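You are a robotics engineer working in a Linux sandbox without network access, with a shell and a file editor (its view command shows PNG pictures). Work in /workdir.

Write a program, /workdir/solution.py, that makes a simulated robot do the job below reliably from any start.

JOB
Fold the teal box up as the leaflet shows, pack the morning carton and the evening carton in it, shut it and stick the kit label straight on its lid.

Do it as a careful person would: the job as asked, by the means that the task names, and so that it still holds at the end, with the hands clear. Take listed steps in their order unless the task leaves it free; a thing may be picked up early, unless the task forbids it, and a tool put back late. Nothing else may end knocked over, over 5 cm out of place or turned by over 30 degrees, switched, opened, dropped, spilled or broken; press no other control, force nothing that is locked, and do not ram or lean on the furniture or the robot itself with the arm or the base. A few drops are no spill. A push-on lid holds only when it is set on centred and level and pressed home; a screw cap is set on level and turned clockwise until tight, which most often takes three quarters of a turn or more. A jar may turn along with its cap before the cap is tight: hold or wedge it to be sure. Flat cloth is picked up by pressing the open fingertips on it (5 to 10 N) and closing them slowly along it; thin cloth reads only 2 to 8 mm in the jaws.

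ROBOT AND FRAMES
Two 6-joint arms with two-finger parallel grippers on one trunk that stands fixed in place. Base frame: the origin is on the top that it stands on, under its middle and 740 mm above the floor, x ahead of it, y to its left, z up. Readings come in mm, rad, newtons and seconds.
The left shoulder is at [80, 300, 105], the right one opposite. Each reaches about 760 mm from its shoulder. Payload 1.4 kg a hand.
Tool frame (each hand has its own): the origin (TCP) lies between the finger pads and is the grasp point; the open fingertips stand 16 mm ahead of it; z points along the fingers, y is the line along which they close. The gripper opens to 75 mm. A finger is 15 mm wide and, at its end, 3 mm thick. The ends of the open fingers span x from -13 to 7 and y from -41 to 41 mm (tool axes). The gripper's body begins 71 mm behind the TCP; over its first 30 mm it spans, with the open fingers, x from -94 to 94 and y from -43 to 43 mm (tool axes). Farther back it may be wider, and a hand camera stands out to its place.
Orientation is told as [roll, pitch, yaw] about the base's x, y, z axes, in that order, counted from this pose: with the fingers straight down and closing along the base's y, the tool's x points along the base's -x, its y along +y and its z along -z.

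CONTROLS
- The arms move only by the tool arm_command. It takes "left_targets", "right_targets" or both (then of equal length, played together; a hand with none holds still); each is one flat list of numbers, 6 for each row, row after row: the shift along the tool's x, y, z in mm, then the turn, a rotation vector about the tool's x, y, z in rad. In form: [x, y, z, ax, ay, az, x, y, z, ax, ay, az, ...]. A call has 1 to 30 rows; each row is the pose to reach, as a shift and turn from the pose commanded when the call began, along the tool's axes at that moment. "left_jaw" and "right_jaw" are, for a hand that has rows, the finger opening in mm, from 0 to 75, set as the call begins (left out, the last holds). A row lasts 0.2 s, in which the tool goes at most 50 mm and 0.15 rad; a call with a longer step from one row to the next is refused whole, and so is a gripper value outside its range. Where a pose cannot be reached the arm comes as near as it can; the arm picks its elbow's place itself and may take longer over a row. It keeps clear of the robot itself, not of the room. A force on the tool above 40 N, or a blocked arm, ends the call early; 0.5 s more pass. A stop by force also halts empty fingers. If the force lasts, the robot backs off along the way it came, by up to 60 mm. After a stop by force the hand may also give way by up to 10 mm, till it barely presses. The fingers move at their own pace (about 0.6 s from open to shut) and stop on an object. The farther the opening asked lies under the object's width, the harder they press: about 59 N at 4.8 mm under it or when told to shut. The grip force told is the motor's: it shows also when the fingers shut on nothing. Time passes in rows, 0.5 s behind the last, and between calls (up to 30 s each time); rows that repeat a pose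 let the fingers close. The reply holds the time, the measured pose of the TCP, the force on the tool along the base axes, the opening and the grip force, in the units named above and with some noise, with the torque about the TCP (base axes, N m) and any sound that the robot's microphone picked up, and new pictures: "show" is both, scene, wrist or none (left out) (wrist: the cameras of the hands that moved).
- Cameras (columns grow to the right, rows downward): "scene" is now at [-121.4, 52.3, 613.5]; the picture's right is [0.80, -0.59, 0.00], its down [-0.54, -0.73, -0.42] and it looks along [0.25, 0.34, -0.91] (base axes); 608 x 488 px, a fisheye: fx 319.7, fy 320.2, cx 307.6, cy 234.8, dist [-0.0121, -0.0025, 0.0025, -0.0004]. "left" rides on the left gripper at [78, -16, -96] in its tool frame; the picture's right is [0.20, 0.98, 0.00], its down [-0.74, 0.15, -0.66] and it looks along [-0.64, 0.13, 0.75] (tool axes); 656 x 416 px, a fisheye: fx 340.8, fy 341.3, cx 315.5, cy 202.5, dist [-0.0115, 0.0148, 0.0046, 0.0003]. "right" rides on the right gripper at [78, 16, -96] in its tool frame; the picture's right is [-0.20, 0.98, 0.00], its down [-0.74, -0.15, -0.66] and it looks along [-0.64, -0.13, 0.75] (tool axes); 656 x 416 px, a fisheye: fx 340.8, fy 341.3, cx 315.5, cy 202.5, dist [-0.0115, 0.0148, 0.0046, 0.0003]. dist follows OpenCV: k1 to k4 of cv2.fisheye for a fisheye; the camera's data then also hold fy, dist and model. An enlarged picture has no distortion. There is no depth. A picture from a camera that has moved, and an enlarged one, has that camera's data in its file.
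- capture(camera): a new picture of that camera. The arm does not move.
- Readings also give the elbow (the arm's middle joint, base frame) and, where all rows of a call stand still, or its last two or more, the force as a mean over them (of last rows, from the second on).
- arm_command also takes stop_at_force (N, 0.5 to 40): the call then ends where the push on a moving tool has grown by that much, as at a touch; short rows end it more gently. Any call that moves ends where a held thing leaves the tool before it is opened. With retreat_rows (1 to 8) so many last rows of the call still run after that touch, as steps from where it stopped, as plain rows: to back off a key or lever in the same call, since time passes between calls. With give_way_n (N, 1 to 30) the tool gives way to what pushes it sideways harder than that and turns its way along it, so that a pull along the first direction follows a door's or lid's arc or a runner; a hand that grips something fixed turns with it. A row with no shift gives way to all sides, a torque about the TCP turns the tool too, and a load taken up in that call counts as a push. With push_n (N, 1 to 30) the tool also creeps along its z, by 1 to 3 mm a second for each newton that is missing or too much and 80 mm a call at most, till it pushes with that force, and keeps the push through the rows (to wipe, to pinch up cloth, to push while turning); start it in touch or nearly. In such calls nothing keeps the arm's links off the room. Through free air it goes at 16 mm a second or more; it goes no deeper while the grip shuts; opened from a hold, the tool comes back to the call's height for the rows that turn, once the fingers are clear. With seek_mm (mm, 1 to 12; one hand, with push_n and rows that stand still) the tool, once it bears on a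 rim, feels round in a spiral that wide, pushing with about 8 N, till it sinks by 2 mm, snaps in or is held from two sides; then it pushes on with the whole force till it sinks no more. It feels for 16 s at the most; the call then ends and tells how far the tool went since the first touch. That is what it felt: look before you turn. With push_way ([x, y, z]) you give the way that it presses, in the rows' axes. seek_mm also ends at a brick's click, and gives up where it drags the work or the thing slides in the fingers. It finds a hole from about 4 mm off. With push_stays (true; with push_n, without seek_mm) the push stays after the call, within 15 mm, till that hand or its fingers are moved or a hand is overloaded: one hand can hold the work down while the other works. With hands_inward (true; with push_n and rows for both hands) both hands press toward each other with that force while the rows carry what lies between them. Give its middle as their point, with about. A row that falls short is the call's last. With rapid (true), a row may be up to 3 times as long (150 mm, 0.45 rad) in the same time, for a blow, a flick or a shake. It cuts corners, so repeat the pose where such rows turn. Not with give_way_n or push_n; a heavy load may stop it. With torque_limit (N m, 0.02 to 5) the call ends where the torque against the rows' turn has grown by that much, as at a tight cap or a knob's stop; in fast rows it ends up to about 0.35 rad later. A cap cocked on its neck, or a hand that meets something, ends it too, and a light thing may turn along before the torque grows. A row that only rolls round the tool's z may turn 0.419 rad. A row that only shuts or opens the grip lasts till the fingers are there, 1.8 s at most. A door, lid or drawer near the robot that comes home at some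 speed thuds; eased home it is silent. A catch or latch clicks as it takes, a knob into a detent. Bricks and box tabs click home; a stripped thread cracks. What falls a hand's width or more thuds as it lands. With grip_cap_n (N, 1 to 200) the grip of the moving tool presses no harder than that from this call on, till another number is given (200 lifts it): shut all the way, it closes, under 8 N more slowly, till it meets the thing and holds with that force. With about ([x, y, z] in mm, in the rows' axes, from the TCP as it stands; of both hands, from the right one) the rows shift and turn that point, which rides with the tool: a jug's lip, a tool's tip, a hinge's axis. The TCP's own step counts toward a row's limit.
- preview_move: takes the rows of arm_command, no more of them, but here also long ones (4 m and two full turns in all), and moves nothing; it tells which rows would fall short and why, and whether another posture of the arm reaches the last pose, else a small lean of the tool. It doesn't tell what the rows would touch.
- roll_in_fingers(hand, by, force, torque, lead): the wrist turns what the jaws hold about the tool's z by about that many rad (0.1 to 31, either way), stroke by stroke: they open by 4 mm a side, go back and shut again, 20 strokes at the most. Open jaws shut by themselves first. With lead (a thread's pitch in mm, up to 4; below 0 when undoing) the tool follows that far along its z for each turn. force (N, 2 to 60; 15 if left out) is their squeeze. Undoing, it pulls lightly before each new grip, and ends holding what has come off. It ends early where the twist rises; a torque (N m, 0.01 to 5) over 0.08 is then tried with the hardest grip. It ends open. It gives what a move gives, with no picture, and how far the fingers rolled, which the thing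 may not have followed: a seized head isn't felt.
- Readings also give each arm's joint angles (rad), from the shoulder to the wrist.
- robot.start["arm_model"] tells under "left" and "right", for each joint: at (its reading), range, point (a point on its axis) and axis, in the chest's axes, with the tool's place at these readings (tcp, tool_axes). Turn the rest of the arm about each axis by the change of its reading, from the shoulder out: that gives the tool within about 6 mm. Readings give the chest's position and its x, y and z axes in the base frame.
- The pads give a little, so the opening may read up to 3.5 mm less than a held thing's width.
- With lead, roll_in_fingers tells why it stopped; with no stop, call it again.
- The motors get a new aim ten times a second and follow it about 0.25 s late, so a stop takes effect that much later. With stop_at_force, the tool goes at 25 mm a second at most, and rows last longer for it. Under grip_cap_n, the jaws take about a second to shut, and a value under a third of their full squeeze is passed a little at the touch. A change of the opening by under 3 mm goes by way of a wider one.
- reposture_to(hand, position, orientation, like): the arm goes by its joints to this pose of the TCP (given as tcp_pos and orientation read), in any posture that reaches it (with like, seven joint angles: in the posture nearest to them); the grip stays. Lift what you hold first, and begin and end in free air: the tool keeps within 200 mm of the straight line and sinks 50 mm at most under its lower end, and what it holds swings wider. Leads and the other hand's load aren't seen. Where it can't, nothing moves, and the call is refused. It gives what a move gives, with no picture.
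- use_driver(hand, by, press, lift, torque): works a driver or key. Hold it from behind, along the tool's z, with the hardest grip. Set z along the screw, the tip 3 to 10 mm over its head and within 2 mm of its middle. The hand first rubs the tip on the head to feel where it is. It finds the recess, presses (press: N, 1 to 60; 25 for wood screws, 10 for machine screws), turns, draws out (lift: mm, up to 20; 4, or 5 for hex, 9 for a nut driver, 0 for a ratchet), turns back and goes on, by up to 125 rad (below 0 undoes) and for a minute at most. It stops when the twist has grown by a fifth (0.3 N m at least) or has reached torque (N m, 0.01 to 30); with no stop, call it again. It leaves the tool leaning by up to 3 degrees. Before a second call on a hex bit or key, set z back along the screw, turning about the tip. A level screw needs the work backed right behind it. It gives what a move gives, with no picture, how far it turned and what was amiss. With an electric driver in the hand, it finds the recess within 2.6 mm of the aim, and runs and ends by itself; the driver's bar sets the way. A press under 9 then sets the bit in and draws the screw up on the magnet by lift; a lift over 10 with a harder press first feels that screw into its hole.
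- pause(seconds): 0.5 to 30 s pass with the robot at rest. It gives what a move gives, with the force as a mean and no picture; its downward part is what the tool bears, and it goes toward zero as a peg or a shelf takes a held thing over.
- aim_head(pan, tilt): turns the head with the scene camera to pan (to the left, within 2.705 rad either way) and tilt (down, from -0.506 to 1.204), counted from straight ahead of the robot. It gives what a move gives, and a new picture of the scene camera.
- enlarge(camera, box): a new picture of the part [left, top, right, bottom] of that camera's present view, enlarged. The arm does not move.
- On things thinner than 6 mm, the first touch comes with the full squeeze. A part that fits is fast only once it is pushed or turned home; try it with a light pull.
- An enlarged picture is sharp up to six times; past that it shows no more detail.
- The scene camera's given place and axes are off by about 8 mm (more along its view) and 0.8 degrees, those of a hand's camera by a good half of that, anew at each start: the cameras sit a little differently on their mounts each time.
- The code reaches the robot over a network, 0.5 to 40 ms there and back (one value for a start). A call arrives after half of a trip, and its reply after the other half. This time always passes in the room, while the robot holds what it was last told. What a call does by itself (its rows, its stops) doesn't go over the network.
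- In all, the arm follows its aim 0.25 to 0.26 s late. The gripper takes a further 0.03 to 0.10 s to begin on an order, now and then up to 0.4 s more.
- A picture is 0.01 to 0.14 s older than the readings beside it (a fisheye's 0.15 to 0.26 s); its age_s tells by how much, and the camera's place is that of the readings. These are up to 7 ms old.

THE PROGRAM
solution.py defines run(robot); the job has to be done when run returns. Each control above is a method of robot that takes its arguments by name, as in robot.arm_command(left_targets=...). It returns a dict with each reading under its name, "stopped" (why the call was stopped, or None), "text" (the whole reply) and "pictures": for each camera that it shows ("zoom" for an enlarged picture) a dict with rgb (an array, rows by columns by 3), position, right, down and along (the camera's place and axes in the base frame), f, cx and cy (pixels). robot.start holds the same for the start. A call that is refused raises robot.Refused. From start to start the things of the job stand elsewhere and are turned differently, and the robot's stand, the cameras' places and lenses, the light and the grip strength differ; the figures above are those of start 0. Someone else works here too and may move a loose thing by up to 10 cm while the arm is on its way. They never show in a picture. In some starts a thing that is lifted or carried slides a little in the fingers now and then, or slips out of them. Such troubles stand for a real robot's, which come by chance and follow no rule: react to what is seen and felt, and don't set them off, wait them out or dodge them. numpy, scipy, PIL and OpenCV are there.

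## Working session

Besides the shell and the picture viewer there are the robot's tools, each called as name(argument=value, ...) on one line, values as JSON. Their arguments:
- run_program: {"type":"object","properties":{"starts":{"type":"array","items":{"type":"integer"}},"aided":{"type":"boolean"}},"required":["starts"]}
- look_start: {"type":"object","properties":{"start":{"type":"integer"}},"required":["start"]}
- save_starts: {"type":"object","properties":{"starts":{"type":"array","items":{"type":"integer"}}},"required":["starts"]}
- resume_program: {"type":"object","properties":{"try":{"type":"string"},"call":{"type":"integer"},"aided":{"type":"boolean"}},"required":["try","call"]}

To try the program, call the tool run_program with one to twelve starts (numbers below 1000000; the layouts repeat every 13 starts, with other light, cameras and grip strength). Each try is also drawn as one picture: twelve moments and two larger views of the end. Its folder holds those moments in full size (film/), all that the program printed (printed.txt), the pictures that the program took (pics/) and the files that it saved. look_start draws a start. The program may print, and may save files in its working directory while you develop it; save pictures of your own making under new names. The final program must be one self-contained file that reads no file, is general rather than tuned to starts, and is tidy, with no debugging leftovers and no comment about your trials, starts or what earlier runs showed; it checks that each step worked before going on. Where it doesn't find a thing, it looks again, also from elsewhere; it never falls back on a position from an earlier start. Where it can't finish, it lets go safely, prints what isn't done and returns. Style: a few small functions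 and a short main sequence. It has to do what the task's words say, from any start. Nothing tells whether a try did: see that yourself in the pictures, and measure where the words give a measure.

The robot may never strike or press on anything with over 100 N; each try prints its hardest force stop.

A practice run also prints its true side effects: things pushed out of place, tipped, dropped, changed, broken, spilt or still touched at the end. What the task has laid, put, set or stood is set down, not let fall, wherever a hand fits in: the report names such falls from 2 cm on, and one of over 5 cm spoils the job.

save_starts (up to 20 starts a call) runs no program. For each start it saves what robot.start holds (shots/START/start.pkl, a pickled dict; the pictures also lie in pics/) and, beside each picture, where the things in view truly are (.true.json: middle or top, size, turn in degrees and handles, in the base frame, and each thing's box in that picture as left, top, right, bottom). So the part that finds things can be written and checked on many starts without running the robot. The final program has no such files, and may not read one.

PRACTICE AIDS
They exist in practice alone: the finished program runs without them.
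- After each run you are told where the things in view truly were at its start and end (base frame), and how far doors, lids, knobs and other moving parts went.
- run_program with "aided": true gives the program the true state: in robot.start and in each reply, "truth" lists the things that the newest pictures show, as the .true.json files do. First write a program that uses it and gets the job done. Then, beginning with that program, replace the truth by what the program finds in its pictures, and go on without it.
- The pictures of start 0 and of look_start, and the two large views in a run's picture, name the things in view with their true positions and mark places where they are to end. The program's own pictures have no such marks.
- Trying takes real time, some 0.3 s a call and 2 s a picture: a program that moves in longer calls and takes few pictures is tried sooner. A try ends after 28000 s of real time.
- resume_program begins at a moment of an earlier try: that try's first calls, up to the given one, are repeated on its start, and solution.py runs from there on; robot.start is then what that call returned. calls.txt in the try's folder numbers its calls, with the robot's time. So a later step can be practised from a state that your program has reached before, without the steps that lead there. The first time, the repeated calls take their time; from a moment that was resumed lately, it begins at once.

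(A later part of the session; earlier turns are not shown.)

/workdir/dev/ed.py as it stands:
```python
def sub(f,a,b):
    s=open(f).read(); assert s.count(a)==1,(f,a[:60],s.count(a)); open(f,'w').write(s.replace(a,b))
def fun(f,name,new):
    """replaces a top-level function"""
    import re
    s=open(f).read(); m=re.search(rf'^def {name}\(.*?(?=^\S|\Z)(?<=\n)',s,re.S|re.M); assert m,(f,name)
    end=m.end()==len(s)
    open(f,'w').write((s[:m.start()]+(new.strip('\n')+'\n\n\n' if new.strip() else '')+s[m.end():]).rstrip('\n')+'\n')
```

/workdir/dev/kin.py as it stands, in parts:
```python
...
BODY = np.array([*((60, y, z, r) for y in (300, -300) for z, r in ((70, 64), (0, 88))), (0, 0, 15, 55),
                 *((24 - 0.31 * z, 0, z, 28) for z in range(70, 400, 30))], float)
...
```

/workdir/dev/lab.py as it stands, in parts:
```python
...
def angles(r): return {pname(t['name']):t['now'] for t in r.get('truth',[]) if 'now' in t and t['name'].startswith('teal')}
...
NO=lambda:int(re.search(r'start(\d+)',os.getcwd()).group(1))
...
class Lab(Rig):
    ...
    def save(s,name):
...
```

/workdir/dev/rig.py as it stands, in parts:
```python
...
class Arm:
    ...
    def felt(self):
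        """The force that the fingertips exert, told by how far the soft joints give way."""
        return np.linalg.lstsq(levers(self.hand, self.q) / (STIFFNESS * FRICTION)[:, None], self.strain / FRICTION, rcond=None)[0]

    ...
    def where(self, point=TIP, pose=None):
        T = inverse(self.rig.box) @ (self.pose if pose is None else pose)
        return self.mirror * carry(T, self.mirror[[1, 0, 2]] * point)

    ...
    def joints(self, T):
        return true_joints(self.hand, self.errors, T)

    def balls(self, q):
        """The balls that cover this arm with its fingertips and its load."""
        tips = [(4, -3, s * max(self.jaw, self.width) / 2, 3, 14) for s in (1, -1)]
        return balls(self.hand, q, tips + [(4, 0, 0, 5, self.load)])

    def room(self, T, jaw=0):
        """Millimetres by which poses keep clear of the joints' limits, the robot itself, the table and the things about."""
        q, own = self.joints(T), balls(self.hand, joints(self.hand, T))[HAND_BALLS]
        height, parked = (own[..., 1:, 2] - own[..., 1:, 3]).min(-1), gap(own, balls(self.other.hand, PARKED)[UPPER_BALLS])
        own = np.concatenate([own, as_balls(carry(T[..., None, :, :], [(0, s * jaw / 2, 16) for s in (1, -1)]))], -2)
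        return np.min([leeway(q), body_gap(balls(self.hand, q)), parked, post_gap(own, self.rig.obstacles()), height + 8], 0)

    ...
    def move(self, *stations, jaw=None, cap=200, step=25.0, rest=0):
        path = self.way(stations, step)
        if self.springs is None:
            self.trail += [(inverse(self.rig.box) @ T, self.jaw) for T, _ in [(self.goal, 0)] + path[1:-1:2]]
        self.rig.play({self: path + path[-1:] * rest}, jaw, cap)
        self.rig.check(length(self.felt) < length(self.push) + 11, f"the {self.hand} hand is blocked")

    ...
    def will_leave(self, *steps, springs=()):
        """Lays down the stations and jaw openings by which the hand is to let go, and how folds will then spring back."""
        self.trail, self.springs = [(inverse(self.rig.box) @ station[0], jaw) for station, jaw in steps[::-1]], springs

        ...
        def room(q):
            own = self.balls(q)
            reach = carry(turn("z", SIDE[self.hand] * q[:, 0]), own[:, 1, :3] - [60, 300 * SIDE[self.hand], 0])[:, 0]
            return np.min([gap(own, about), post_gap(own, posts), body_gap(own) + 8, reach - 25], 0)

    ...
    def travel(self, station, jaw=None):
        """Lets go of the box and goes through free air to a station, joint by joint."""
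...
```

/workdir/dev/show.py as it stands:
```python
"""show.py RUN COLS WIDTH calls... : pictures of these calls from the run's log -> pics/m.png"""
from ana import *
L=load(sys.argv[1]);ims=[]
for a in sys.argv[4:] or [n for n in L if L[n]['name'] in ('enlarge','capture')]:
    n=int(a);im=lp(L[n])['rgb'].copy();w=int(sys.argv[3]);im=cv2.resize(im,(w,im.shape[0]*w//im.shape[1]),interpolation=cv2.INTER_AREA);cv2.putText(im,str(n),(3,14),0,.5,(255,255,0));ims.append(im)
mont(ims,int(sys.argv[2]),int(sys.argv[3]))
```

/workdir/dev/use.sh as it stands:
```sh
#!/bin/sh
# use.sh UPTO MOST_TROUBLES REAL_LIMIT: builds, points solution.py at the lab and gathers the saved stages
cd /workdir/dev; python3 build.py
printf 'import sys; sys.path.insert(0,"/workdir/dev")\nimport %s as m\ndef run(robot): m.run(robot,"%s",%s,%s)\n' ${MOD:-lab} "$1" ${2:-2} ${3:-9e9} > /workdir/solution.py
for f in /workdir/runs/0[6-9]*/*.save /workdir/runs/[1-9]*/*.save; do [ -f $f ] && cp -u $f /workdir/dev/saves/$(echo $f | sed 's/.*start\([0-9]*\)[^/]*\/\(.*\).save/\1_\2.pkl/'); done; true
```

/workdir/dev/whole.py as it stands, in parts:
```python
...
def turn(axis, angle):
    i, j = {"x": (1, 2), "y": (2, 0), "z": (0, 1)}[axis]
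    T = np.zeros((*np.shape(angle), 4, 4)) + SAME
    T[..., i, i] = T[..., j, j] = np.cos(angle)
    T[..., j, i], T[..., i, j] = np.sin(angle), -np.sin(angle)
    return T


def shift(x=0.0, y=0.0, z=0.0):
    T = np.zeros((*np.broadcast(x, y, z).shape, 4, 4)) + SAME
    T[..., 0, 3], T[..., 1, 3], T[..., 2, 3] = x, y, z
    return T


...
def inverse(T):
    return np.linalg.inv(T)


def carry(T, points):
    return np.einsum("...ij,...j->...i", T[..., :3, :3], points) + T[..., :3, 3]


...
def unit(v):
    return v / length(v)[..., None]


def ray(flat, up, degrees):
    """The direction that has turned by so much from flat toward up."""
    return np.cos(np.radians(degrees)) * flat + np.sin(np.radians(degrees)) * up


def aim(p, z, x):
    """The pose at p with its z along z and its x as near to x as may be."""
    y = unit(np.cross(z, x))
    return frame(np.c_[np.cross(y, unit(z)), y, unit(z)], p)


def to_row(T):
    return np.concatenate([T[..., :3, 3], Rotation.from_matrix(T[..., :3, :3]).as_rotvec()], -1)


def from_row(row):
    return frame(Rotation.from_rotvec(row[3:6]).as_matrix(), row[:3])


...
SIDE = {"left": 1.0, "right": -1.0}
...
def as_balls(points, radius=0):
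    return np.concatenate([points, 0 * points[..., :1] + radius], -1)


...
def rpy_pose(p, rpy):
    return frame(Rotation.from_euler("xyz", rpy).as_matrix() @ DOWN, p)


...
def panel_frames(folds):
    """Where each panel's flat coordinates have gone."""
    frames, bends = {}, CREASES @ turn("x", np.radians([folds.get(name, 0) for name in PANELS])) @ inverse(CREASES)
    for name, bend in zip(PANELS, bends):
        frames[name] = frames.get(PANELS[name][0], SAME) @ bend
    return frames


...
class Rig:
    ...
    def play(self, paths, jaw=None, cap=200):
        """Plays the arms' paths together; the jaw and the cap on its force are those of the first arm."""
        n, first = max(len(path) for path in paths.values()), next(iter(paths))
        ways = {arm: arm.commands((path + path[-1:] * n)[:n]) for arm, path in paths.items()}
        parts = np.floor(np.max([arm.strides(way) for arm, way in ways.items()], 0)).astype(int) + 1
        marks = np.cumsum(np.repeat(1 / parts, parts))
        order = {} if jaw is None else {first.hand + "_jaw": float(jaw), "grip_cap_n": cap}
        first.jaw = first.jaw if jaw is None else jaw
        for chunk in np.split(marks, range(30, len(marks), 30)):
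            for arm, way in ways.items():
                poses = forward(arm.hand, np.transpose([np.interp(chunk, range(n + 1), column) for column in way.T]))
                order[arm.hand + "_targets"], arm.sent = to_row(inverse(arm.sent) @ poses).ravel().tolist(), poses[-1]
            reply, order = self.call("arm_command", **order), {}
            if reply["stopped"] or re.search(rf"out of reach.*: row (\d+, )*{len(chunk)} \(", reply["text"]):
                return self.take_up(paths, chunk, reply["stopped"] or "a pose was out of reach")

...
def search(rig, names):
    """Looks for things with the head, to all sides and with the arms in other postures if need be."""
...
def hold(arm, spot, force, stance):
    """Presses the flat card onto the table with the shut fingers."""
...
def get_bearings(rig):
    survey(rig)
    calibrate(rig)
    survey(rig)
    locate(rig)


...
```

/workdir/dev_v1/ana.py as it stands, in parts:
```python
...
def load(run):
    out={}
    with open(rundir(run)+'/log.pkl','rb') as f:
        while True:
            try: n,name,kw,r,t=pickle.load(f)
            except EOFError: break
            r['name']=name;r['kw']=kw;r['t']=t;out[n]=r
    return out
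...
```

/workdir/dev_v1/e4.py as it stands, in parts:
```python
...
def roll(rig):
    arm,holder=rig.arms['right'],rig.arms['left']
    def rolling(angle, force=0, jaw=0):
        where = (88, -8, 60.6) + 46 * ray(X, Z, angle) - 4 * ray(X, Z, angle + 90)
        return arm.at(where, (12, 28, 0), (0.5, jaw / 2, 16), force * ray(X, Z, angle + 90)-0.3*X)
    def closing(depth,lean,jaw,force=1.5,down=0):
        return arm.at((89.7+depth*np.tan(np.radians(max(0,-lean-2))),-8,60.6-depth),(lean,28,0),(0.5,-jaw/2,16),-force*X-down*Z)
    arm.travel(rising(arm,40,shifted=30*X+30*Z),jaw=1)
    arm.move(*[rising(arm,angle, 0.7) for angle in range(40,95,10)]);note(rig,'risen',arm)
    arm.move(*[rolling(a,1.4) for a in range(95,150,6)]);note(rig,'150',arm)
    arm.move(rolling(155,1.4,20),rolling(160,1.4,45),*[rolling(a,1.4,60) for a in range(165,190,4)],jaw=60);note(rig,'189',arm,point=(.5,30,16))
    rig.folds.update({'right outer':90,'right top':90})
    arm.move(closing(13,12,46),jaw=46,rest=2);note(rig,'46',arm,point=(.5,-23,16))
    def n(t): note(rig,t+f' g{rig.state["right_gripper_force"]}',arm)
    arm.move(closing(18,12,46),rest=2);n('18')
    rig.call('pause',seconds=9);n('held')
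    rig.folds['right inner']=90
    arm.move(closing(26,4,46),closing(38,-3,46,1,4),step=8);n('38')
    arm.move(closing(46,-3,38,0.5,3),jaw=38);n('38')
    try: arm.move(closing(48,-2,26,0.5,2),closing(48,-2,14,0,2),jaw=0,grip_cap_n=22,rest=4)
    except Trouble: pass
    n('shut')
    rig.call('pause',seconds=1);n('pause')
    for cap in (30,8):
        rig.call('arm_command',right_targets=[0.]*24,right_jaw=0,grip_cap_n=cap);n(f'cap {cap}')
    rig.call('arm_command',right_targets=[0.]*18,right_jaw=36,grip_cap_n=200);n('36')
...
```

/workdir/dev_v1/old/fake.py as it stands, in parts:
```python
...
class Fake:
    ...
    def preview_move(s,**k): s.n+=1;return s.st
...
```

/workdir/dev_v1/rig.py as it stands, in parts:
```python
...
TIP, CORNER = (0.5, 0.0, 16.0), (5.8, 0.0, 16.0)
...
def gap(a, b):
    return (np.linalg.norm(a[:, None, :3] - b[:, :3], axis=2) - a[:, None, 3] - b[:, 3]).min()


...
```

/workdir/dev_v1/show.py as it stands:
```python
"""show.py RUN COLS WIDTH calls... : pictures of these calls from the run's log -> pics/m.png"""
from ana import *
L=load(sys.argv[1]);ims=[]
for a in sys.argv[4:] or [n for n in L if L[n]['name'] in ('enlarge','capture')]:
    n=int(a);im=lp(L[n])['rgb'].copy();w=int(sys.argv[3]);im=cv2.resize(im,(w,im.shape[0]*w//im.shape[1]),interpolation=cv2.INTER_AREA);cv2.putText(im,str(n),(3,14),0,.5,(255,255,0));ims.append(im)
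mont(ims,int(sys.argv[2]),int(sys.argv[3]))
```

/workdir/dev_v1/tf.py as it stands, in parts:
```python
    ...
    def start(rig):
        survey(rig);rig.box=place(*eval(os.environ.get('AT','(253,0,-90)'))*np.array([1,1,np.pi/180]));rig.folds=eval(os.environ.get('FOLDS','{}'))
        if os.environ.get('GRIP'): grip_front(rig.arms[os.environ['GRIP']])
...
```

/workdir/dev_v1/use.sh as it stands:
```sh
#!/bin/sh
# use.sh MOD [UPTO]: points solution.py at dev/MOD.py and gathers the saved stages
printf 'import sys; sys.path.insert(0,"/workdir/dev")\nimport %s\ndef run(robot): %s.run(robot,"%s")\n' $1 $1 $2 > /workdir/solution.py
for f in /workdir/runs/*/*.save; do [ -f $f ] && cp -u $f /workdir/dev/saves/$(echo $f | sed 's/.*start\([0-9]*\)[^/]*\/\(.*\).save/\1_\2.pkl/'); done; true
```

```bash
cd /workdir/dev; cat ana.py | head -20; python3 - <<'E'
from ana import *
for r,a,b in (('66_7',109,112),('66_5',100,150)):
    L=load(r)
    for n in range(a,b):
        t=L[n].get('text','')
        if 'reach' in t: print(r,n,len(L[n]['args'].get('left_targets',L[n]['args'].get('right_targets',[])))//6 if 'args' in L[n] else L[n].keys(),t[t.find('out of reach')-12:][:330])
E
grep -E 'search' ../runs/066_start1/out.txt | head -13 | cut -c1-80; grep -E 'follow|bite' ../runs/066_start5/out.txt | head -3 | cut -c1-150
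```

```text
import sys,glob,pickle,json,numpy as np,cv2
sys.path.insert(0,'/workdir/dev')
from PIL import Image
from kin import *
from rig0 import project
from mont import mont
def rundir(run):
    a=str(run).split("_"); return sorted(glob.glob(f"/workdir/runs/{int(a[0]):03d}_"+(f"start{a[1]}" if len(a)>1 else "*")))[0]
def load(run):
    out={}
    with open(rundir(run)+'/log.pkl','rb') as f:
        while True:
            try: n,name,kw,r,t=pickle.load(f)
            except EOFError: break
            r['name']=name;r['kw']=kw;r['t']=t;out[n]=r
    return out
def pic(run,n,cam=None):
    f=sorted(glob.glob(f'{rundir(run)}/pics/{n:03d}_{cam or "*"}.png'))[0]
    p=json.load(open(f[:-3]+'json'));p={k:(np.array(v) if isinstance(v,list) else v) for k,v in p.items()};p['rgb']=np.array(Image.open(f).convert('RGB'));return p
def tool(r,h): return rpy_pose(r[h+'_tcp_pos'],r[h+'_orientation'])
66_7 110 dict_keys(['stopped', 'text', 'clock', 'left_tcp_pos', 'left_orientation', 'left_force', 'left_wrist_torque', 'left_gripper_width', 'left_gripper_force', 'left_joint angles', 'left_elbow', 'left hand out of reach, approached as far as the arm can', 'right_tcp_pos', 'right_orientation', 'right_force', 'right_wrist_torque', 'right_gripper_width', 'right_gripper_force', 'right_joint angles', 'right_elbow', "left joints allow a turn about the tool's z of", 'chest position', 'chest axes', 'head pan, tilt', 'truth', 'pictures', 'name', 'kw', 't']) ]
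left hand out of reach, approached as far as the arm can: row 28 (row 28: the arm would meet the robot's body; short by 6.0 mm and 0.052 rad)
right_tcp_pos: [326.8, -382.0, 229.9]
right_orientation: [-0.007, -0.622, -0.295]
right_force: [1.3, 0.7, 0.7]
right_wrist_torque: [0.04, -0.04, -0.01]
right_gripper_width: 75.2
right_gr
66_5 119 dict_keys(['stopped', 'text', 'clock', 'left_tcp_pos', 'left_orientation', 'left_force', 'left_wrist_torque', 'left_gripper_width', 'left_gripper_force', 'left_joint angles', 'left_elbow', 'right_tcp_pos', 'right_orientation', 'right_force', 'right_wrist_torque', 'right_gripper_width', 'right_gripper_force', 'right_joint angles', 'right_elbow', 'right hand out of reach, approached as far as the arm can', "right joints allow a turn about the tool's z of", 'chest position', 'chest axes', 'head pan, tilt', 'truth', 'pictures', 'name', 'kw', 't']) 
right hand out of reach, approached as far as the arm can: row 25 (row 25: the arm would meet the robot's body; short by 32.0 mm and 0.087 rad)
right joints allow a turn about the tool's z of: [2.618, -1.396]
chest position: [0.0, 0.1, 105.0]
chest axes: [[1.0, 0.0, 0.0], [0.0, 1.0, 0.0], [0.0, 0.0, 1.0]]
head pan, tilt: [0.0, 
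[6] search blank 0.79 [ 189.2 -122.5  125. ]  
[7] search morning 0.58 [ 180.2 -463.8   20. ]  
[8] search evening 0.34 [  46. -460. -120.]  
[9] search label 0.76 [215.2 175.2  94. ]  
[13] search evening 0.42 [  50. -460. -120.]  
[17] search evening 0.31 [ 182. -464.   20.]  
[21] search evening 0.37 [  54. -452. -120.]  
[25] search evening 0.43 [  54. -452. -120.]  
[29] search evening 0.15 [ 230.  624. -160.]  
[33] search evening 0.37 [  50. -472. -120.]  
[37] search evening 0.40 [  50. -472. -120.]  
[41] search evening 0.32 [ 182. -476.   20.]  
TROUBLE not to be seen: evening ['survey', 'search']
[139] follow 22.0 [-0.9  7.2 -0.2] r:(92.3 183.5 37.2) e(-0.4 -7.9 -1.6) F(0.4 -0.2 0.2) w0.0  box[194,205,2]-113/0 
[140] follow 44.0 [ 0.3 -0.5 -0.2] r:(90.8 160.9 83.8) e(-1.0 -7.1 -1.8) F(0.6 -0.2 0.5) w0.0  box[194,205,2]-113/0 
[141] follow 66.0 [ 0.6 -2.3 -0.9] r:(90.0 117.3 116.0) e(-2.1 -4.2 -1.4) F(0.8 -0.4 1.1) w0.0  box[194,205,2]-113/0 
```

```bash
cd /workdir/dev; python3 - <<'E'
from ana import *
from rig import *
np.set_printoptions(precision=2,suppress=True,linewidth=200)
# replay commanded poses
for r,h,N in (('66_7','left',110),('66_5','right',119)):
    L=load(r);T=None
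    for n in range(1,N+1):
        k=L[n]['kw']
        if L[n]['name']=='reposture_to' and k['hand']==h: T=rpy_pose(k['position'],k['orientation'])
        if h+'_targets' in k:
            P=[T@from_row(x) for x in np.reshape(k[h+'_targets'],(-1,6))];T=P[-1]
    print(r,len(P))
    for i,p in enumerate(P):
        if i>=len(P)-8:
            q=joints(h,p);b=balls(h,q);print(i+1,q,p[:3,3].round(),'up',gap(b[:10],b[14:19]).round(),'body',gap(b[:10],BODY).round(),'fore',gap(b[10:14],BODY[4:]).round(), 'tip',gap(as_balls(carry(p,np.array([TIP]))),BODY).round())
E
python3 show.py 66_1 4 380 5 8 13 25
```

```text
66_7 30
23 [ 1.13 -0.14  2.17  1.33  1.39 -0.87] [127. 167.  81.] up 64.0 body 81.0 fore 181.0 tip 71.0
24 [ 1.19 -0.14  2.19  1.34  1.39 -0.91] [116. 169.  78.] up 59.0 body 75.0 fore 168.0 tip 64.0
25 [ 1.25 -0.13  2.2   1.35  1.38 -0.95] [106. 171.  75.] up 54.0 body 68.0 fore 156.0 tip 57.0
26 [ 1.32 -0.13  2.22  1.36  1.37 -0.98] [ 96. 174.  71.] up 48.0 body 62.0 fore 144.0 tip 50.0
27 [ 1.38 -0.12  2.24  1.37  1.37 -1.02] [ 86. 178.  68.] up 43.0 body 56.0 fore 132.0 tip 43.0
28 [ 1.45 -0.12  2.26  1.37  1.36 -1.06] [ 77. 183.  66.] up 38.0 body 50.0 fore 121.0 tip 36.0
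29 [ 1.51 -0.11  2.28  1.38  1.35 -1.1 ] [ 69. 188.  63.] up 33.0 body 44.0 fore 111.0 tip 29.0
30 [ 1.58 -0.11  2.29  1.39  1.35 -1.13] [ 62. 194.  61.] up 27.0 body 33.0 fore 101.0 tip 22.0
66_5 25
18 [ 1.21  0.31  1.55  0.79  1.58 -0.41] [232.  95. 114.] up 199.0 body 164.0 fore 172.0 tip 195.0
19 [ 1.28  0.34  1.54  0.77  1.58 -0.44] [205. 113. 107.] up 204.0 body 135.0 fore 153.0 tip 163.0
20 [ 1.36  0.36  1.53  0.75  1.59 -0.46] [176. 128.  99.] up 209.0 body 110.0 fore 133.0 tip 132.0
21 [ 1.43  0.39  1.53  0.74  1.59 -0.48] [145. 142.  91.] up 211.0 body 89.0 fore 111.0 tip 103.0
22 [ 1.51  0.42  1.52  0.72  1.59 -0.5 ] [113. 153.  83.] up 212.0 body 69.0 fore 88.0 tip 78.0
23 [ 1.58  0.45  1.51  0.71  1.59 -0.53] [ 80. 161.  75.] up 213.0 body 53.0 fore 65.0 tip 59.0
24 [ 1.66  0.48  1.5   0.69  1.59 -0.55] [ 46. 167.  67.] up 213.0 body 48.0 fore 41.0 tip 49.0
25 [ 1.73  0.51  1.49  0.68  1.59 -0.57] [ 11. 170.  58.] up 214.0 body 45.0 fore 18.0 tip 52.0
```

View /workdir/pics/m.png

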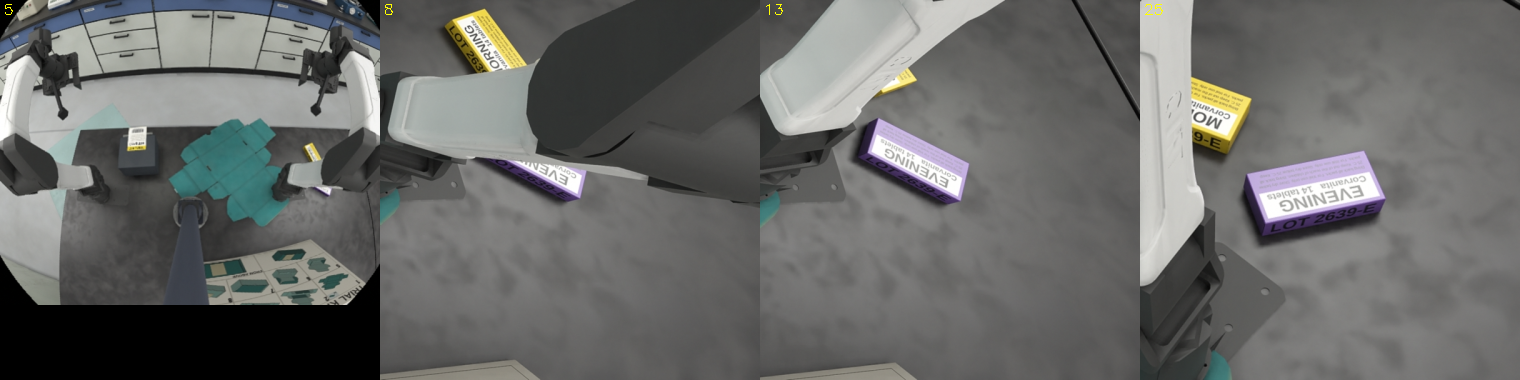

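```bash
cd /workdir/dev
python3 - <<'E'
from ed import *
sub('rig.py','''re.search(rf"out of reach.*: row (\\d+, )*{len(chunk)} \\(", reply["text"])''','''re.search(rf"would meet|out of reach.*: row (\\d+, )*{len(chunk)} \\(", reply["text"])''')
E
cat > q2.py <<'E'
from lab import *
def guard(rig):
    for hand,foot in (('right',300),('left',300)):
        arm=rig.arms[hand]
        for az,z,spin,lean in itertools.product((0,-45,-80) if hand=='right' else (-80,0,80),(3,50),(0,1.57),(0,)):
            d=ray(X,Y,az);base=np.array([60,300*SIDE[hand],0]);P=[]
            for r in range(200,50,-6):
                p=[60,foot,z]+r*d;a=unit((p-base)*[1,1,0]);P.append(aim(p,(0.5 if hand=='right' else -0.3)*a-Z,-a)@turn('z',spin)@shift(z=-16))
            P=[shift(z=100)@P[0]]+P
            try: t=rig.robot.preview_move(**{hand+'_targets':to_row(inverse(arm.sent)@np.array(P)).ravel().tolist()})['text']
            except Exception as e: t=str(e)
            m=re.search(r'row (\d+)',t);k=int(m[1])-1 if m else -1;b=balls(hand,joints(hand,P[k]))
            print(hand,az,z,spin,'r',206-6*k,'gap',gap(b[:10],BODY).round(),gap(b[:10],b[14:]).round(),t[m.end():][:70] if m else t[:80],file=rig.out,flush=True)
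V={4:[('in',u,l) for u in (3,10,20) for l in (30,0)],17:[('in',u,l) for u in (30,15,-3) for l in (15,45)],
   30:[('edge',u,l) for u in (3,12,25) for l in (0,25)],43:[('out',u,l) for u in (13,25,40) for l in (0,30)]}
@trial
def run(rig):
    get_bearings(rig);rig.stage='fold_walls';rig.save('fold_walls')
    if NO()==4: guard(rig)
    arm=rig.arms['left'];hold(arm.other,(0,-10),13,(30,0,90))
    for down in (1,3):
      for kind,u,l in V[NO()]:
        point={'in':(5.8,-22.5,16),'out':(5.8,-1,16),'edge':(6.3,0,16)}[kind];jaw=45 if kind=='in' else 1;outward=ray(Y,X,19)
        def at(height,behind=0,force=0,lift=0):
            angle=np.degrees(height/130);push=lift*ray(Y,Z,angle+90)-force*ray(outward,Z,angle)
            B=rig.box@shift(*arm.mirror*((95,67,0)+130*ray(Y,Z,angle)+behind*outward))@turn('z',-arm.side*np.radians(19))@turn('x',-np.radians(u))
            return arm.at((0,0,0),(l,0,0 if kind=='edge' else 90),point,box=B)[0],rig.box[:3,:3]@(arm.mirror*push)
        def H():
            A=angles(rig.state);return round(carry(panel_frames(A)['left wing'],(-95,197,0))[2])
        try:
            if arm.room(at(0)[0])<0: print(kind,u,l,'no room',file=rig.out);continue
            arm.travel(at(25,12),jaw=jaw)
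            arm.move(*[at(h,9) for h in (12,5,2)],at(0,9,0,-2));z0=arm.where(point)[2]
            arm.move(at(0,4,1.5,-1.5),at(0,0,3.5,-1),at(0,0,5.5,-1),at(0,0,5.5,-down),rest=1);w=arm.where(point)-(95,197,0);f=arm.felt[2]
            arm.will_leave((at(25,12),jaw))
            arm.move(at(0,0,5.5,-.5),*[at(h,0,5.5,min(1.2,h/20)) for h in np.r_[0:6,7:20:3]]);h1=H(),round(arm.where(point)[2])
            h2=0
            if h1[0]>4: arm.move(*[at(h,0,5.5,1.2) for h in range(25,56,6)]);h2=H(),round(arm.where(point)[2])
            print(f'T {kind} u{u} l{l} d{down}: z0 {z0:.1f} z {w[2]:.1f} n {w@outward:.1f} fz {f:.1f} -> {h1} {h2}',file=rig.out,flush=True)
        except Trouble as e: print('T',kind,u,l,str(e)[:80],file=rig.out,flush=True)
E
MOD=q2 sh use.sh; python3 show.py 66_4 1 600 5
```

```text
(no output)
```

run_program(starts=[4,17,30,43], aided=true)

```text
start 4: the program ran to its end; ended at 235 s after 182 calls; force stops 0; side effects: tk box is still touched; picture: runs/067_start4/film.png
truly, at the start (base frame, mm): teal box middle [133.0, -89.0, 2.0], turned -75.0 degrees; morning carton middle [34.0, 162.0, 9.0], turned -162.0 degrees; teal box inside top [137.0, -88.0, 3.0], turned -75.0 degrees; evening carton middle [225.0, 220.0, 9.0], turned -73.0 degrees; kit label middle [243.0, -424.0, 75.0], turned -94.0 degrees; label feeder middle [283.0, -427.0, 38.0], turned -94.0 degrees; teal box right lid wing middle [314.0, -143.0, 2.0], turned to 0.0 degrees (shut 90.0, open 0.0); teal box right back ear middle [238.0, -173.0, 2.0], turned to 0.0 degrees (shut 90.0, open 0.0); teal box right inner wall middle [180.0, -266.0, 2.0], turned to -0.0 degrees (shut 90.0, open 0.0); teal box right wall top middle [172.0, -235.0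, 2.0], turned to -0.0 degrees (shut 90.0, open 0.0); teal box right outer wall middle [163.0, -203.0, 2.0], turned to -0.0 degrees (shut 90.0, open 0.0); teal box tuck flap middle [362.0, -29.0, 2.0], turned to -0.0 degrees (shut 90.0, open 0.0); teal box lid middle [288.0, -48.0, 2.0], turned to -0.0 degrees (shut 90.0, open 0.0); teal box left lid wing middle [264.0, 47.0, 2.0], turned to 0.0 degrees (shut 90.0, open 0.0); box leaflet middle [503.0, -2.0, 133.0], turned -87.0 degrees; teal box back wall middle [212.0, -68.0, 2.0], turned to -0.0 degrees (shut 90.0, open 0.0)
truly, at the end (base frame, mm): teal box middle [132.0, -89.0, 2.0], turned -75.0 degrees; morning carton middle [34.0, 162.0, 9.0], turned -162.0 degrees; teal box inside top [136.0, -88.0, 3.0], turned -75.0 degrees; evening carton middle [225.0, 220.0, 9.0], turned -73.0 degrees; kit label middle [243.0, -424.0, 75.0], turned -94.0 degrees; teal box left lid wing middle [262.0, 47.0, 2.0], turned to 0.4 degrees (shut 90.0, open 0.0); teal box front wall middle [54.0, -110.0, 2.0], turned to 0.1 degrees (shut 90.0, open 0.0); teal box lid middle [287.0, -48.0, 2.0], turned to -0.1 degrees (shut 90.0, open 0.0); teal box left back ear middle [181.0, 35.0, 2.0], turned to 0.0 degrees (shut 90.0, open 0.0); teal box back wall middle [211.0, -69.0, 2.0], turned to 0.1 degrees (shut 90.0, open 0.0); teal box right outer wall middle [163.0, -203.0, 2.0], turned to 0.0 degrees (shut 90.0, open 0.0); teal box tuck flap middle [360.0, -29.0, 2.0], turned to 0.4 degrees (shut 90.0, open 0.0); teal box left outer wall middle [102.0, 25.0, 2.0], turned to 0.0 degrees (shut 90.0, open 0.0); teal box right front ear middle [83.0, -214.0, 2.0], turned to 0.0 degrees (shut 90.0, open 0.0); teal box left front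 ear middle [28.0, -6.0, 2.0], turned to 0.0 degrees (shut 90.0, open 0.0); teal box right back ear middle [237.0, -173.0, 2.0], turned to 0.0 degrees (shut 90.0, open 0.0)
truly, parts that move: teal box right lid wing turns from 90 (shut) to 0 (open) degrees: 0 at the start, 0 to 0 on the way, 0 at the end; teal box right back ear turns from 90 (shut) to 0 (open) degrees: 0 at the start, 0 to 0 on the way, 0 at the end; teal box right inner wall turns from 90 (shut) to 0 (open) degrees: -0 at the start, -0 to -0 on the way, -0 at the end; teal box right wall top turns from 90 (shut) to 0 (open) degrees: -0 at the start, -0 to -0 on the way, -0 at the end; teal box right outer wall turns from 90 (shut) to 0 (open) degrees: -0 at the start, -0 to -0 on the way, 0 at the end; teal box tuck flap turns from 90 (shut) to 0 (open) degrees: -0 at the start, -0.2 to 0.4 on the way, 0.4 at the end; teal box lid turns from 90 (shut) to 0 (open) degrees: -0 at the start, -1.4 to 10.6 on the way, -0.1 at the end; teal box left lid wing turns from 90 (shut) to 0 (open) degrees: 0 at the start, -0.1 to 6.7 on the way, 0.4 at the end

start 17: the program ran to its end; ended at 231 s after 152 calls; force stops 0; side effects: tk box is still touched; picture: runs/067_start17/film.png
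truly, at the start (base frame, mm): teal box middle [133.0, -89.0, 2.0], turned -75.0 degrees; morning carton middle [34.0, 162.0, 9.0], turned -162.0 degrees; teal box inside top [137.0, -88.0, 3.0], turned -75.0 degrees; evening carton middle [225.0, 220.0, 9.0], turned -73.0 degrees; kit label middle [243.0, -424.0, 75.0], turned -94.0 degrees; label feeder middle [283.0, -427.0, 38.0], turned -94.0 degrees; teal box right lid wing middle [314.0, -143.0, 2.0], turned to 0.0 degrees (shut 90.0, open 0.0); teal box right back ear middle [238.0, -173.0, 2.0], turned to 0.0 degrees (shut 90.0, open 0.0); teal box right inner wall middle [180.0, -266.0, 2.0], turned to -0.0 degrees (shut 90.0, open 0.0); teal box right wall top middle [172.0, -235.0, 2.0], turned to -0.0 degrees (shut 90.0, open 0.0); teal box right outer wall middle [163.0, -203.0, 2.0], turned to -0.0 degrees (shut 90.0, open 0.0); teal box tuck flap middle [362.0, -29.0, 2.0], turned to -0.0 degrees (shut 90.0, open 0.0); teal box lid middle [288.0, -48.0, 2.0], turned to -0.0 degrees (shut 90.0, open 0.0); teal box left lid wing middle [264.0, 47.0, 2.0], turned to 0.0 degrees (shut 90.0, open 0.0); box leaflet middle [503.0, -2.0, 133.0], turned -87.0 degrees; teal box back wall middle [212.0, -68.0, 2.0], turned to -0.0 degrees (shut 90.0, open 0.0)
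truly, at the end (base frame, mm): teal box middle [133.0, -89.0, 2.0], turned -75.0 degrees; morning carton middle [34.0, 162.0, 9.0], turned -162.0 degrees; teal box inside top [137.0, -88.0, 3.0], turned -75.0 degrees; evening carton middle [225.0, 220.0, 9.0], turned -73.0 degrees; kit label middle [243.0, -424.0, 75.0], turned -94.0 degrees; teal box left lid wing middle [263.0, 47.0, 2.0], turned to 0.0 degrees (shut 90.0, open 0.0); teal box front wall middle [55.0, -110.0, 2.0], turned to 0.1 degrees (shut 90.0, open 0.0); teal box left back ear middle [182.0, 35.0, 2.0], turned to 0.1 degrees (shut 90.0, open 0.0); teal box back wall middle [211.0, -68.0, 2.0], turned to 0.0 degrees (shut 90.0, open 0.0); teal box lid middle [288.0, -48.0, 2.0], turned to -0.0 degrees (shut 90.0, open 0.0); teal box right outer wall middle [163.0, -203.0, 2.0], turned to 0.0 degrees (shut 90.0, open 0.0); teal box left outer wall middle [102.0, 25.0, 2.0], turned to 0.0 degrees (shut 90.0, open 0.0); teal box right front ear middle [83.0, -213.0, 2.0], turned to 0.0 degrees (shut 90.0, open 0.0); teal box tuck flap middle [361.0, -29.0, 2.0], turned to 0.3 degrees (shut 90.0, open 0.0); teal box left front ear middle [28.0, -6.0, 2.0], turned to 0.0 degrees (shut 90.0, open 0.0); teal box right back ear middle [237.0, -173.0, 2.0], turned to 0.0 degrees (shut 90.0, open 0.0)
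truly, parts that move: teal box right lid wing turns from 90 (shut) to 0 (open) degrees: 0 at the start, 0 to 0 on the way, 0 at the end; teal box right back ear turns from 90 (shut) to 0 (open) degrees: 0 at the start, 0 to 0 on the way, 0 at the end; teal box right inner wall turns from 90 (shut) to 0 (open) degrees: -0 at the start, -0 to -0 on the way, -0 at the end; teal box right wall top turns from 90 (shut) to 0 (open) degrees: -0 at the start, -0 to -0 on the way, -0 at the end; teal box right outer wall turns from 90 (shut) to 0 (open) degrees: -0 at the start, -0 to -0 on the way, 0 at the end; teal box tuck flap turns from 90 (shut) to 0 (open) degrees: -0 at the start, -0 to 0.4 on the way, 0.3 at the end; teal box lid turns from 90 (shut) to 0 (open) degrees: -0 at the start, -1.4 to 10.3 on the way, -0 at the end; teal box left lid wing turns from 90 (shut) to 0 (open) degrees: 0 at the start, -0.1 to 6.7 on the way, 0 at the end

start 30: the program ran to its end; ended at 199 s after 137 calls; force stops 0; side effects: tk box is still touched; picture: runs/067_start30/film.png
truly, at the start (base frame, mm): teal box middle [133.0, -89.0, 2.0], turned -75.0 degrees; morning carton middle [34.0, 162.0, 9.0], turned -162.0 degrees; teal box inside top [137.0, -88.0, 3.0], turned -75.0 degrees; evening carton middle [225.0, 220.0, 9.0], turned -73.0 degrees; kit label middle [243.0, -424.0, 75.0], turned -94.0 degrees; label feeder middle [283.0, -427.0, 38.0], turned -94.0 degrees; teal box right lid wing middle [314.0, -143.0, 2.0], turned to 0.0 degrees (shut 90.0, open 0.0); teal box right back ear middle [238.0, -173.0, 2.0], turned to 0.0 degrees (shut 90.0, open 0.0); teal box right inner wall middle [180.0, -266.0, 2.0], turned to -0.0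 degrees (shut 90.0, open 0.0); teal box right wall top middle [172.0, -235.0, 2.0], turned to -0.0 degrees (shut 90.0, open 0.0); teal box right outer wall middle [163.0, -203.0, 2.0], turned to -0.0 degrees (shut 90.0, open 0.0); teal box tuck flap middle [362.0, -29.0, 2.0], turned to -0.0 degrees (shut 90.0, open 0.0); teal box lid middle [288.0, -48.0, 2.0], turned to -0.0 degrees (shut 90.0, open 0.0); teal box left lid wing middle [264.0, 47.0, 2.0], turned to 0.0 degrees (shut 90.0, open 0.0); box leaflet middle [503.0, -2.0, 133.0], turned -87.0 degrees; teal box back wall middle [212.0, -68.0, 2.0], turned to -0.0 degrees (shut 90.0, open 0.0)
truly, at the end (base frame, mm): teal box middle [132.0, -90.0, 2.0], turned -75.0 degrees; morning carton middle [34.0, 162.0, 9.0], turned -162.0 degrees; teal box inside top [135.0, -89.0, 3.0], turned -75.0 degrees; evening carton middle [225.0, 220.0, 9.0], turned -73.0 degrees; kit label middle [243.0, -424.0, 75.0], turned -94.0 degrees; teal box left lid wing middle [261.0, 47.0, 2.0], turned to -0.0 degrees (shut 90.0, open 0.0); teal box front wall middle [54.0, -111.0, 2.0], turned to 0.1 degrees (shut 90.0, open 0.0); teal box back wall middle [210.0, -69.0, 2.0], turned to 0.0 degrees (shut 90.0, open 0.0); teal box left back ear middle [181.0, 34.0, 2.0], turned to 0.0 degrees (shut 90.0, open 0.0); teal box lid middle [287.0, -49.0, 2.0], turned to -0.1 degrees (shut 90.0, open 0.0); teal box right outer wall middle [162.0, -204.0, 2.0], turned to 0.1 degrees (shut 90.0, open 0.0); teal box tuck flap middle [360.0, -29.0, 2.0], turned to 0.1 degrees (shut 90.0, open 0.0); teal box left outer wall middle [101.0, 24.0, 2.0], turned to 0.0 degrees (shut 90.0, open 0.0); teal box right front ear middle [82.0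, -214.0, 2.0], turned to 0.0 degrees (shut 90.0, open 0.0); teal box left front ear middle [27.0, -7.0, 2.0], turned to 0.0 degrees (shut 90.0, open 0.0); teal box right back ear middle [236.0, -173.0, 2.0], turned to 0.0 degrees (shut 90.0, open 0.0)
truly, parts that move: teal box right lid wing turns from 90 (shut) to 0 (open) degrees: 0 at the start, 0 to 0 on the way, 0 at the end; teal box right back ear turns from 90 (shut) to 0 (open) degrees: 0 at the start, 0 to 0 on the way, 0 at the end; teal box right inner wall turns from 90 (shut) to 0 (open) degrees: -0 at the start, -0 to -0 on the way, -0 at the end; teal box right wall top turns from 90 (shut) to 0 (open) degrees: -0 at the start, -0 to -0 on the way, -0 at the end; teal box right outer wall turns from 90 (shut) to 0 (open) degrees: -0 at the start, -0 to 0.2 on the way, 0.1 at the end; teal box tuck flap turns from 90 (shut) to 0 (open) degrees: -0 at the start, -0 to 0.1 on the way, 0.1 at the end; teal box lid turns from 90 (shut) to 0 (open) degrees: -0 at the start, -0.1 to 0.3 on the way, -0.1 at the end; teal box left lid wing turns from 90 (shut) to 0 (open) degrees: 0 at the start, 0 to 1.4 on the way, -0 at the end

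start 43: the program ran to its end; ended at 171 s after 123 calls; force stops 0; side effects: tk box is still touched; tk box left dust is still touched; picture: runs/067_start43/film.png
truly, at the start (base frame, mm): teal box middle [133.0, -89.0, 2.0], turned -75.0 degrees; morning carton middle [34.0, 162.0, 9.0], turned -162.0 degrees; teal box inside top [137.0, -88.0, 3.0], turned -75.0 degrees; evening carton middle [225.0, 220.0, 9.0], turned -73.0 degrees; kit label middle [243.0, -424.0, 75.0], turned -94.0 degrees; label feeder middle [283.0, -427.0, 38.0], turned -94.0 degrees; teal box right lid wing middle [314.0, -143.0, 2.0], turned to 0.0 degrees (shut 90.0, open 0.0); teal box right back ear middle [238.0, -173.0, 2.0], turned to 0.0 degrees (shut 90.0, open 0.0); teal box right inner wall middle [180.0, -266.0, 2.0], turned to -0.0 degrees (shut 90.0, open 0.0); teal box right wall top middle [172.0, -235.0, 2.0], turned to -0.0 degrees (shut 90.0, open 0.0); teal box right outer wall middle [163.0, -203.0, 2.0], turned to -0.0 degrees (shut 90.0, open 0.0); teal box tuck flap middle [362.0, -29.0, 2.0], turned to -0.0 degrees (shut 90.0, open 0.0); teal box lid middle [288.0, -48.0, 2.0], turned to -0.0 degrees (shut 90.0, open 0.0); teal box left lid wing middle [264.0, 47.0, 2.0], turned to 0.0 degrees (shut 90.0, open 0.0); box leaflet middle [503.0, -2.0, 133.0], turned -87.0 degrees; teal box back wall middle [212.0, -68.0, 2.0], turned to -0.0 degrees (shut 90.0, open 0.0)
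truly, at the end (base frame, mm): teal box middle [133.0, -89.0, 2.0], turned -75.0 degrees; morning carton middle [34.0, 162.0, 9.0], turned -162.0 degrees; teal box inside top [137.0, -88.0, 3.0], turned -75.0 degrees; evening carton middle [225.0, 220.0, 9.0], turned -73.0 degrees; kit label middle [243.0, -424.0, 75.0], turned -94.0 degrees; teal box left lid wing middle [257.0, 45.0, 37.0], turned to 7.6 degrees (shut 90.0, open 0.0); teal box front wall middle [55.0, -110.0, 2.0], turned to 0.0 degrees (shut 90.0, open 0.0); teal box back wall middle [211.0, -68.0, 8.0], turned to 12.8 degrees (shut 90.0, open 0.0); teal box tuck flap middle [350.0, -32.0, 63.0], turned to -0.1 degrees (shut 90.0, open 0.0); teal box right outer wall middle [163.0, -203.0, 2.0], turned to 0.0 degrees (shut 90.0, open 0.0); teal box lid middle [283.0, -49.0, 34.0], turned to 10.1 degrees (shut 90.0, open 0.0); teal box right front ear middle [83.0, -213.0, 2.0], turned to 0.0 degrees (shut 90.0, open 0.0); teal box left outer wall middle [103.0, 25.0, 2.0], turned to 0.0 degrees (shut 90.0, open 0.0); teal box left back ear middle [182.0, 35.0, 8.0], turned to 0.0 degrees (shut 90.0, open 0.0); teal box left front ear middle [28.0, -5.0, 2.0], turned to 0.0 degrees (shut 90.0, open 0.0); teal box right back ear middle [236.0, -173.0, 8.0], turned to 0.0 degrees (shut 90.0, open 0.0)
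truly, parts that move: teal box right lid wing turns from 90 (shut) to 0 (open) degrees: 0 at the start, 0 to 0 on the way, 0 at the end; teal box right back ear turns from 90 (shut) to 0 (open) degrees: 0 at the start, 0 to 0 on the way, 0 at the end; teal box right inner wall turns from 90 (shut) to 0 (open) degrees: -0 at the start, -0 to -0 on the way, -0 at the end; teal box right wall top turns from 90 (shut) to 0 (open) degrees: -0 at the start, -0 to -0 on the way, -0 at the end; teal box right outer wall turns from 90 (shut) to 0 (open) degrees: -0 at the start, -0 to -0 on the way, 0 at the end; teal box tuck flap turns from 90 (shut) to 0 (open) degrees: -0 at the start, -0.1 to -0 on the way, -0.1 at the end; teal box lid turns from 90 (shut) to 0 (open) degrees: -0 at the start, -0.6 to 10.1 on the way, 10.1 at the end; teal box left lid wing turns from 90 (shut) to 0 (open) degrees: 0 at the start, 0 to 7.6 on the way, 7.6 at the end
```

```bash
cd /workdir/runs; for n in 4 17 30 43; do echo "-- $n"; grep -v -E 'search|sights|borders|located' 06[7-9]_start$n/out.txt | cut -c1-130; done
```

```text
-- 4
[79] calibrated 0.75  
gauge (1.7 2.0 -1.2)
=== call 86 t=96 real=199 fold_walls
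right 0 3 0 r 206 gap 96.0 180.0 , 2, 3, 4, 5, 6, 7, 8, 9, 10, 11, 12, 13, 14, 15, 16, 17, 18, 19, 20, 
right 0 3 1.57 r 206 gap 90.0 248.0 , 2, 8, 9, 10, 11, 12, 13, 14, 15, 16, 17, 18, 19, 20, 21, 22, 23, 24,
right 0 50 0 r 206 gap 116.0 167.0 , 2, 3, 4, 5, 6, 7, 8, 9, 10, 11, 12, 13, 14, 15, 16, 17, 18, 19, 20, 
right 0 50 1.57 r 206 gap 120.0 244.0 , 2, 3, 4, 5, 6, 7, 8, 12, 13, 14, 15, 16, 17, 18, 19, 20, 21, 22, 23,
right -45 3 0 r 140 gap 26.0 222.0 , 13, 14, 15, 16, 17, 18, 19, 20, 21, 22, 23, 24, 25, 26 (row 12: the 
right -45 3 1.57 r 74 gap -5.0 221.0 , 24, 25, 26 (row 23: the arm would meet the other arm; short by 5.0 m
right -45 50 0 r 116 gap 31.0 216.0 , 17, 18, 19, 20, 21, 22, 23, 24, 25, 26 (row 16: the arm would meet t
right -45 50 1.57 r 74 gap 12.0 226.0 , 24, 25, 26 (row 23: the arm would meet the other arm; short by 8.0 m
right -80 3 0 r 128 gap 20.0 210.0 , 15, 16, 17, 18, 19, 20, 21, 22, 23, 24, 25, 26 (row 14: the arm woul
right -80 3 1.57 r 140 gap 55.0 192.0 , 13, 14, 15, 16, 17, 18, 19, 20, 21, 22, 23, 24, 25, 26 (row 12: the 
right -80 50 0 r 116 gap 33.0 218.0 , 17, 18, 19, 20, 21, 22, 23, 24, 25, 26 (row 16: the arm would meet t
right -80 50 1.57 r 86 gap 21.0 215.0 , 22, 23, 24, 25, 26 (row 21: the arm would meet the other arm; short 
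left -80 3 0 r 200 gap 23.0 64.0 , 3, 4, 5, 6, 7, 8, 9, 10, 11, 12, 13, 14, 15, 16, 17, 18, 19, 20, 21,
left -80 3 1.57 r 206 gap 18.0 109.0 , 2, 3, 4, 5, 6, 7, 8, 9, 10, 11, 12, 13, 14, 15, 16, 17, 18, 19, 20, 
left -80 50 0 r 206 gap 73.0 46.0 , 2, 18, 19, 20, 21, 22, 23, 24, 25, 26 (row 1: joint 4 at its end (1 
left -80 50 1.57 r 206 gap 31.0 108.0 , 2, 3, 4, 5, 6, 7, 8, 9, 10, 11, 12, 13, 14, 15, 16, 17, 18, 19, 20, 
left 0 3 0 r 122 gap 27.0 2.0 , 16, 17, 18, 19, 20, 21, 22, 23, 24, 25, 26 (row 15: the arm would me
left 0 3 1.57 r 98 gap 7.0 1.0 , 20, 21, 22, 23, 24, 25, 26 (row 19: the arm would meet the robot's b
left 0 50 0 r 206 gap 168.0 46.0 , 20, 21, 22, 23, 24, 25, 26 (row 1: joint 4 at its end (1 is at the s
left 0 50 1.57 r 206 gap 156.0 108.0 , 19, 20, 21, 22, 23, 24, 25, 26 (row 1: joint 4 at its end (1 is at t
left 80 3 0 r 122 gap 27.0 2.0 , 16, 17, 18, 19, 20, 21, 22, 23, 24, 25, 26 (row 15: the arm would me
left 80 3 1.57 r 140 gap 46.0 43.0 , 13, 14, 15, 16, 17, 18, 19, 20, 21, 22, 23, 24, 25, 26 (row 12: the 
left 80 50 0 r 206 gap 168.0 46.0 , 18, 19, 20, 21, 22, 23, 24, 25, 26 (row 1: joint 4 at its end (1 is 
left 80 50 1.57 r 206 gap 156.0 108.0 , 2, 19, 20, 21, 22, 23, 24, 25, 26 (row 1: joint 4 at its end (1 is a
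T in u3 l30 d1: z0 1.6 z 1.7 n 1.1 fz -3.4 -> (16, 17) (48, 50)
T in u3 l0 d1: z0 1.4 z 2.0 n 0.7 fz -2.0 -> (15, 17) (46, 50)
T in u10 l30 d1: z0 2.1 z 2.1 n 0.9 fz -4.1 -> (15, 17) (49, 50)
T in u10 l0 d1: z0 2.2 z 2.4 n -0.1 fz -3.6 -> (14, 17) (1, 50)
T in u20 l30 d1: z0 2.5 z 2.6 n 1.0 fz -3.4 -> (16, 17) (49, 49)
T in u20 l0 d1: z0 2.3 z 2.9 n 0.3 fz -2.2 -> (14, 17) (2, 53)
T in u3 l30 d3: z0 1.8 z 2.3 n 0.5 fz -4.9 -> (16, 18) (50, 52)
T in u3 l0 d3: z0 1.5 z 2.3 n 0.1 fz -4.3 -> (15, 17) (46, 50)
T in u10 l30 d3: z0 2.1 z 2.4 n 0.3 fz -5.6 -> (17, 18) (49, 50)
T in u10 l0 d3: z0 2.0 z 2.6 n -0.4 fz -4.4 -> (14, 17) (47, 51)
T in u20 l30 d3: z0 2.8 z 2.6 n 0.0 fz -4.3 -> (15, 17) (0, 47)
T in u20 l0 d3: z0 2.4 z 2.9 n -0.7 fz -5.0 -> (0, 21) 0
-- 17
[79] calibrated 0.80  
gauge (0.5 4.3 -1.3)
=== call 86 t=98 real=200 fold_walls
T in u30 l15 d1: z0 3.8 z 3.4 n 0.3 fz -3.0 -> (1, 21) 0
T in u30 l45 d1: z0 3.9 z 3.1 n 0.8 fz -4.3 -> (14, 16) (1, 47)
T in u15 l15 d1: z0 3.0 z 3.1 n 1.0 fz -3.6 -> (14, 16) (46, 48)
T in u15 l45 d1: z0 2.8 z 2.9 n 1.1 fz -4.3 -> (16, 18) (49, 50)
T in u-3 l15 d1: z0 7.2 z 7.2 n -4.8 fz -4.8 -> (0, 14) 0
T in u-3 l45 d1: z0 6.9 z 5.3 n -21.3 fz -4.2 -> (0, 14) 0
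T in u30 l15 d3: z0 4.0 z 3.9 n -0.8 fz -5.6 -> (0, 21) 0
T in u30 l45 d3: z0 4.2 z 3.6 n 0.3 fz -5.6 -> (0, 18) 0
T in u15 l15 d3: z0 3.1 z 3.3 n 0.4 fz -4.3 -> (14, 16) (47, 50)
T in u15 l45 d3: z0 2.8 z 3.3 n 0.5 fz -6.4 -> (14, 16) (48, 50)
T in u-3 l15 d3: z0 7.2 z 6.7 n -7.1 fz -6.4 -> (0, 14) 0
T in u-3 l45 d3: z0 7.7 z 5.7 n -22.0 fz -5.3 -> (0, 15) 0
-- 30
[79] calibrated 0.74  
gauge (0.7 4.0 -1.3)
=== call 86 t=100 real=202 fold_walls
T edge u3 l0 d1: z0 2.6 z 2.2 n 1.1 fz -3.3 -> (1, 19) 0
T edge u3 l25 d1: z0 3.5 z 3.0 n 1.2 fz -5.6 -> (1, 15) 0
T edge u12 l0 d1: z0 4.7 z 5.5 n -4.1 fz -3.1 -> (0, 23) 0
T edge u12 l25 d1: z0 5.8 z 5.3 n -2.6 fz -2.7 -> (0, 18) 0
edge 25 0 no room
T edge u25 l25 d1: z0 9.3 z 8.3 n -1.4 fz -4.8 -> (0, 18) 0
T edge u3 l0 d3: z0 2.3 z 2.8 n -0.3 fz -5.3 -> (1, 21) 0
T edge u3 l25 d3: z0 3.2 z 3.0 n 0.3 fz -5.6 -> (1, 15) 0
T edge u12 l0 d3: z0 4.8 z 4.8 n -1.9 fz -5.1 -> (0, 23) 0
T edge u12 l25 d3: z0 5.5 z 5.5 n -1.2 fz -6.0 -> (0, 17) 0
edge 25 0 no room
T edge u25 l25 d3: z0 9.1 z 8.5 n 1.3 fz -7.4 -> (0, 19) 0
-- 43
[79] calibrated 0.76  
gauge (1.1 2.8 -1.0)
=== call 86 t=96 real=196 fold_walls
T out u13 l0 d1: z0 2.0 z 2.6 n 2.9 fz -3.6 -> (14, 16) (0, 53)
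T out u13 l30 d1: z0 1.9 z 1.8 n 3.7 fz -4.7 -> (14, 15) (1, 46)
out 25 0 no room
T out u25 l30 d1: z0 2.6 z 1.7 n 2.8 fz -4.7 -> (15, 14) (0, 51)
out 40 0 no room
out 40 30 no room
T out u13 l0 d3: z0 1.8 z 2.6 n 2.8 fz -5.3 -> (14, 17) (1, 52)
T out u13 l30 d3: z0 2.1 z 2.1 n 3.2 fz -5.8 -> (14, 15) (2, 47)
out 25 0 no room
T out u25 l30 d3: z0 2.8 z 1.7 n 2.5 fz -5.5 -> (17, 16) (49, 48)
out 40 0 no room
out 40 30 no room
```

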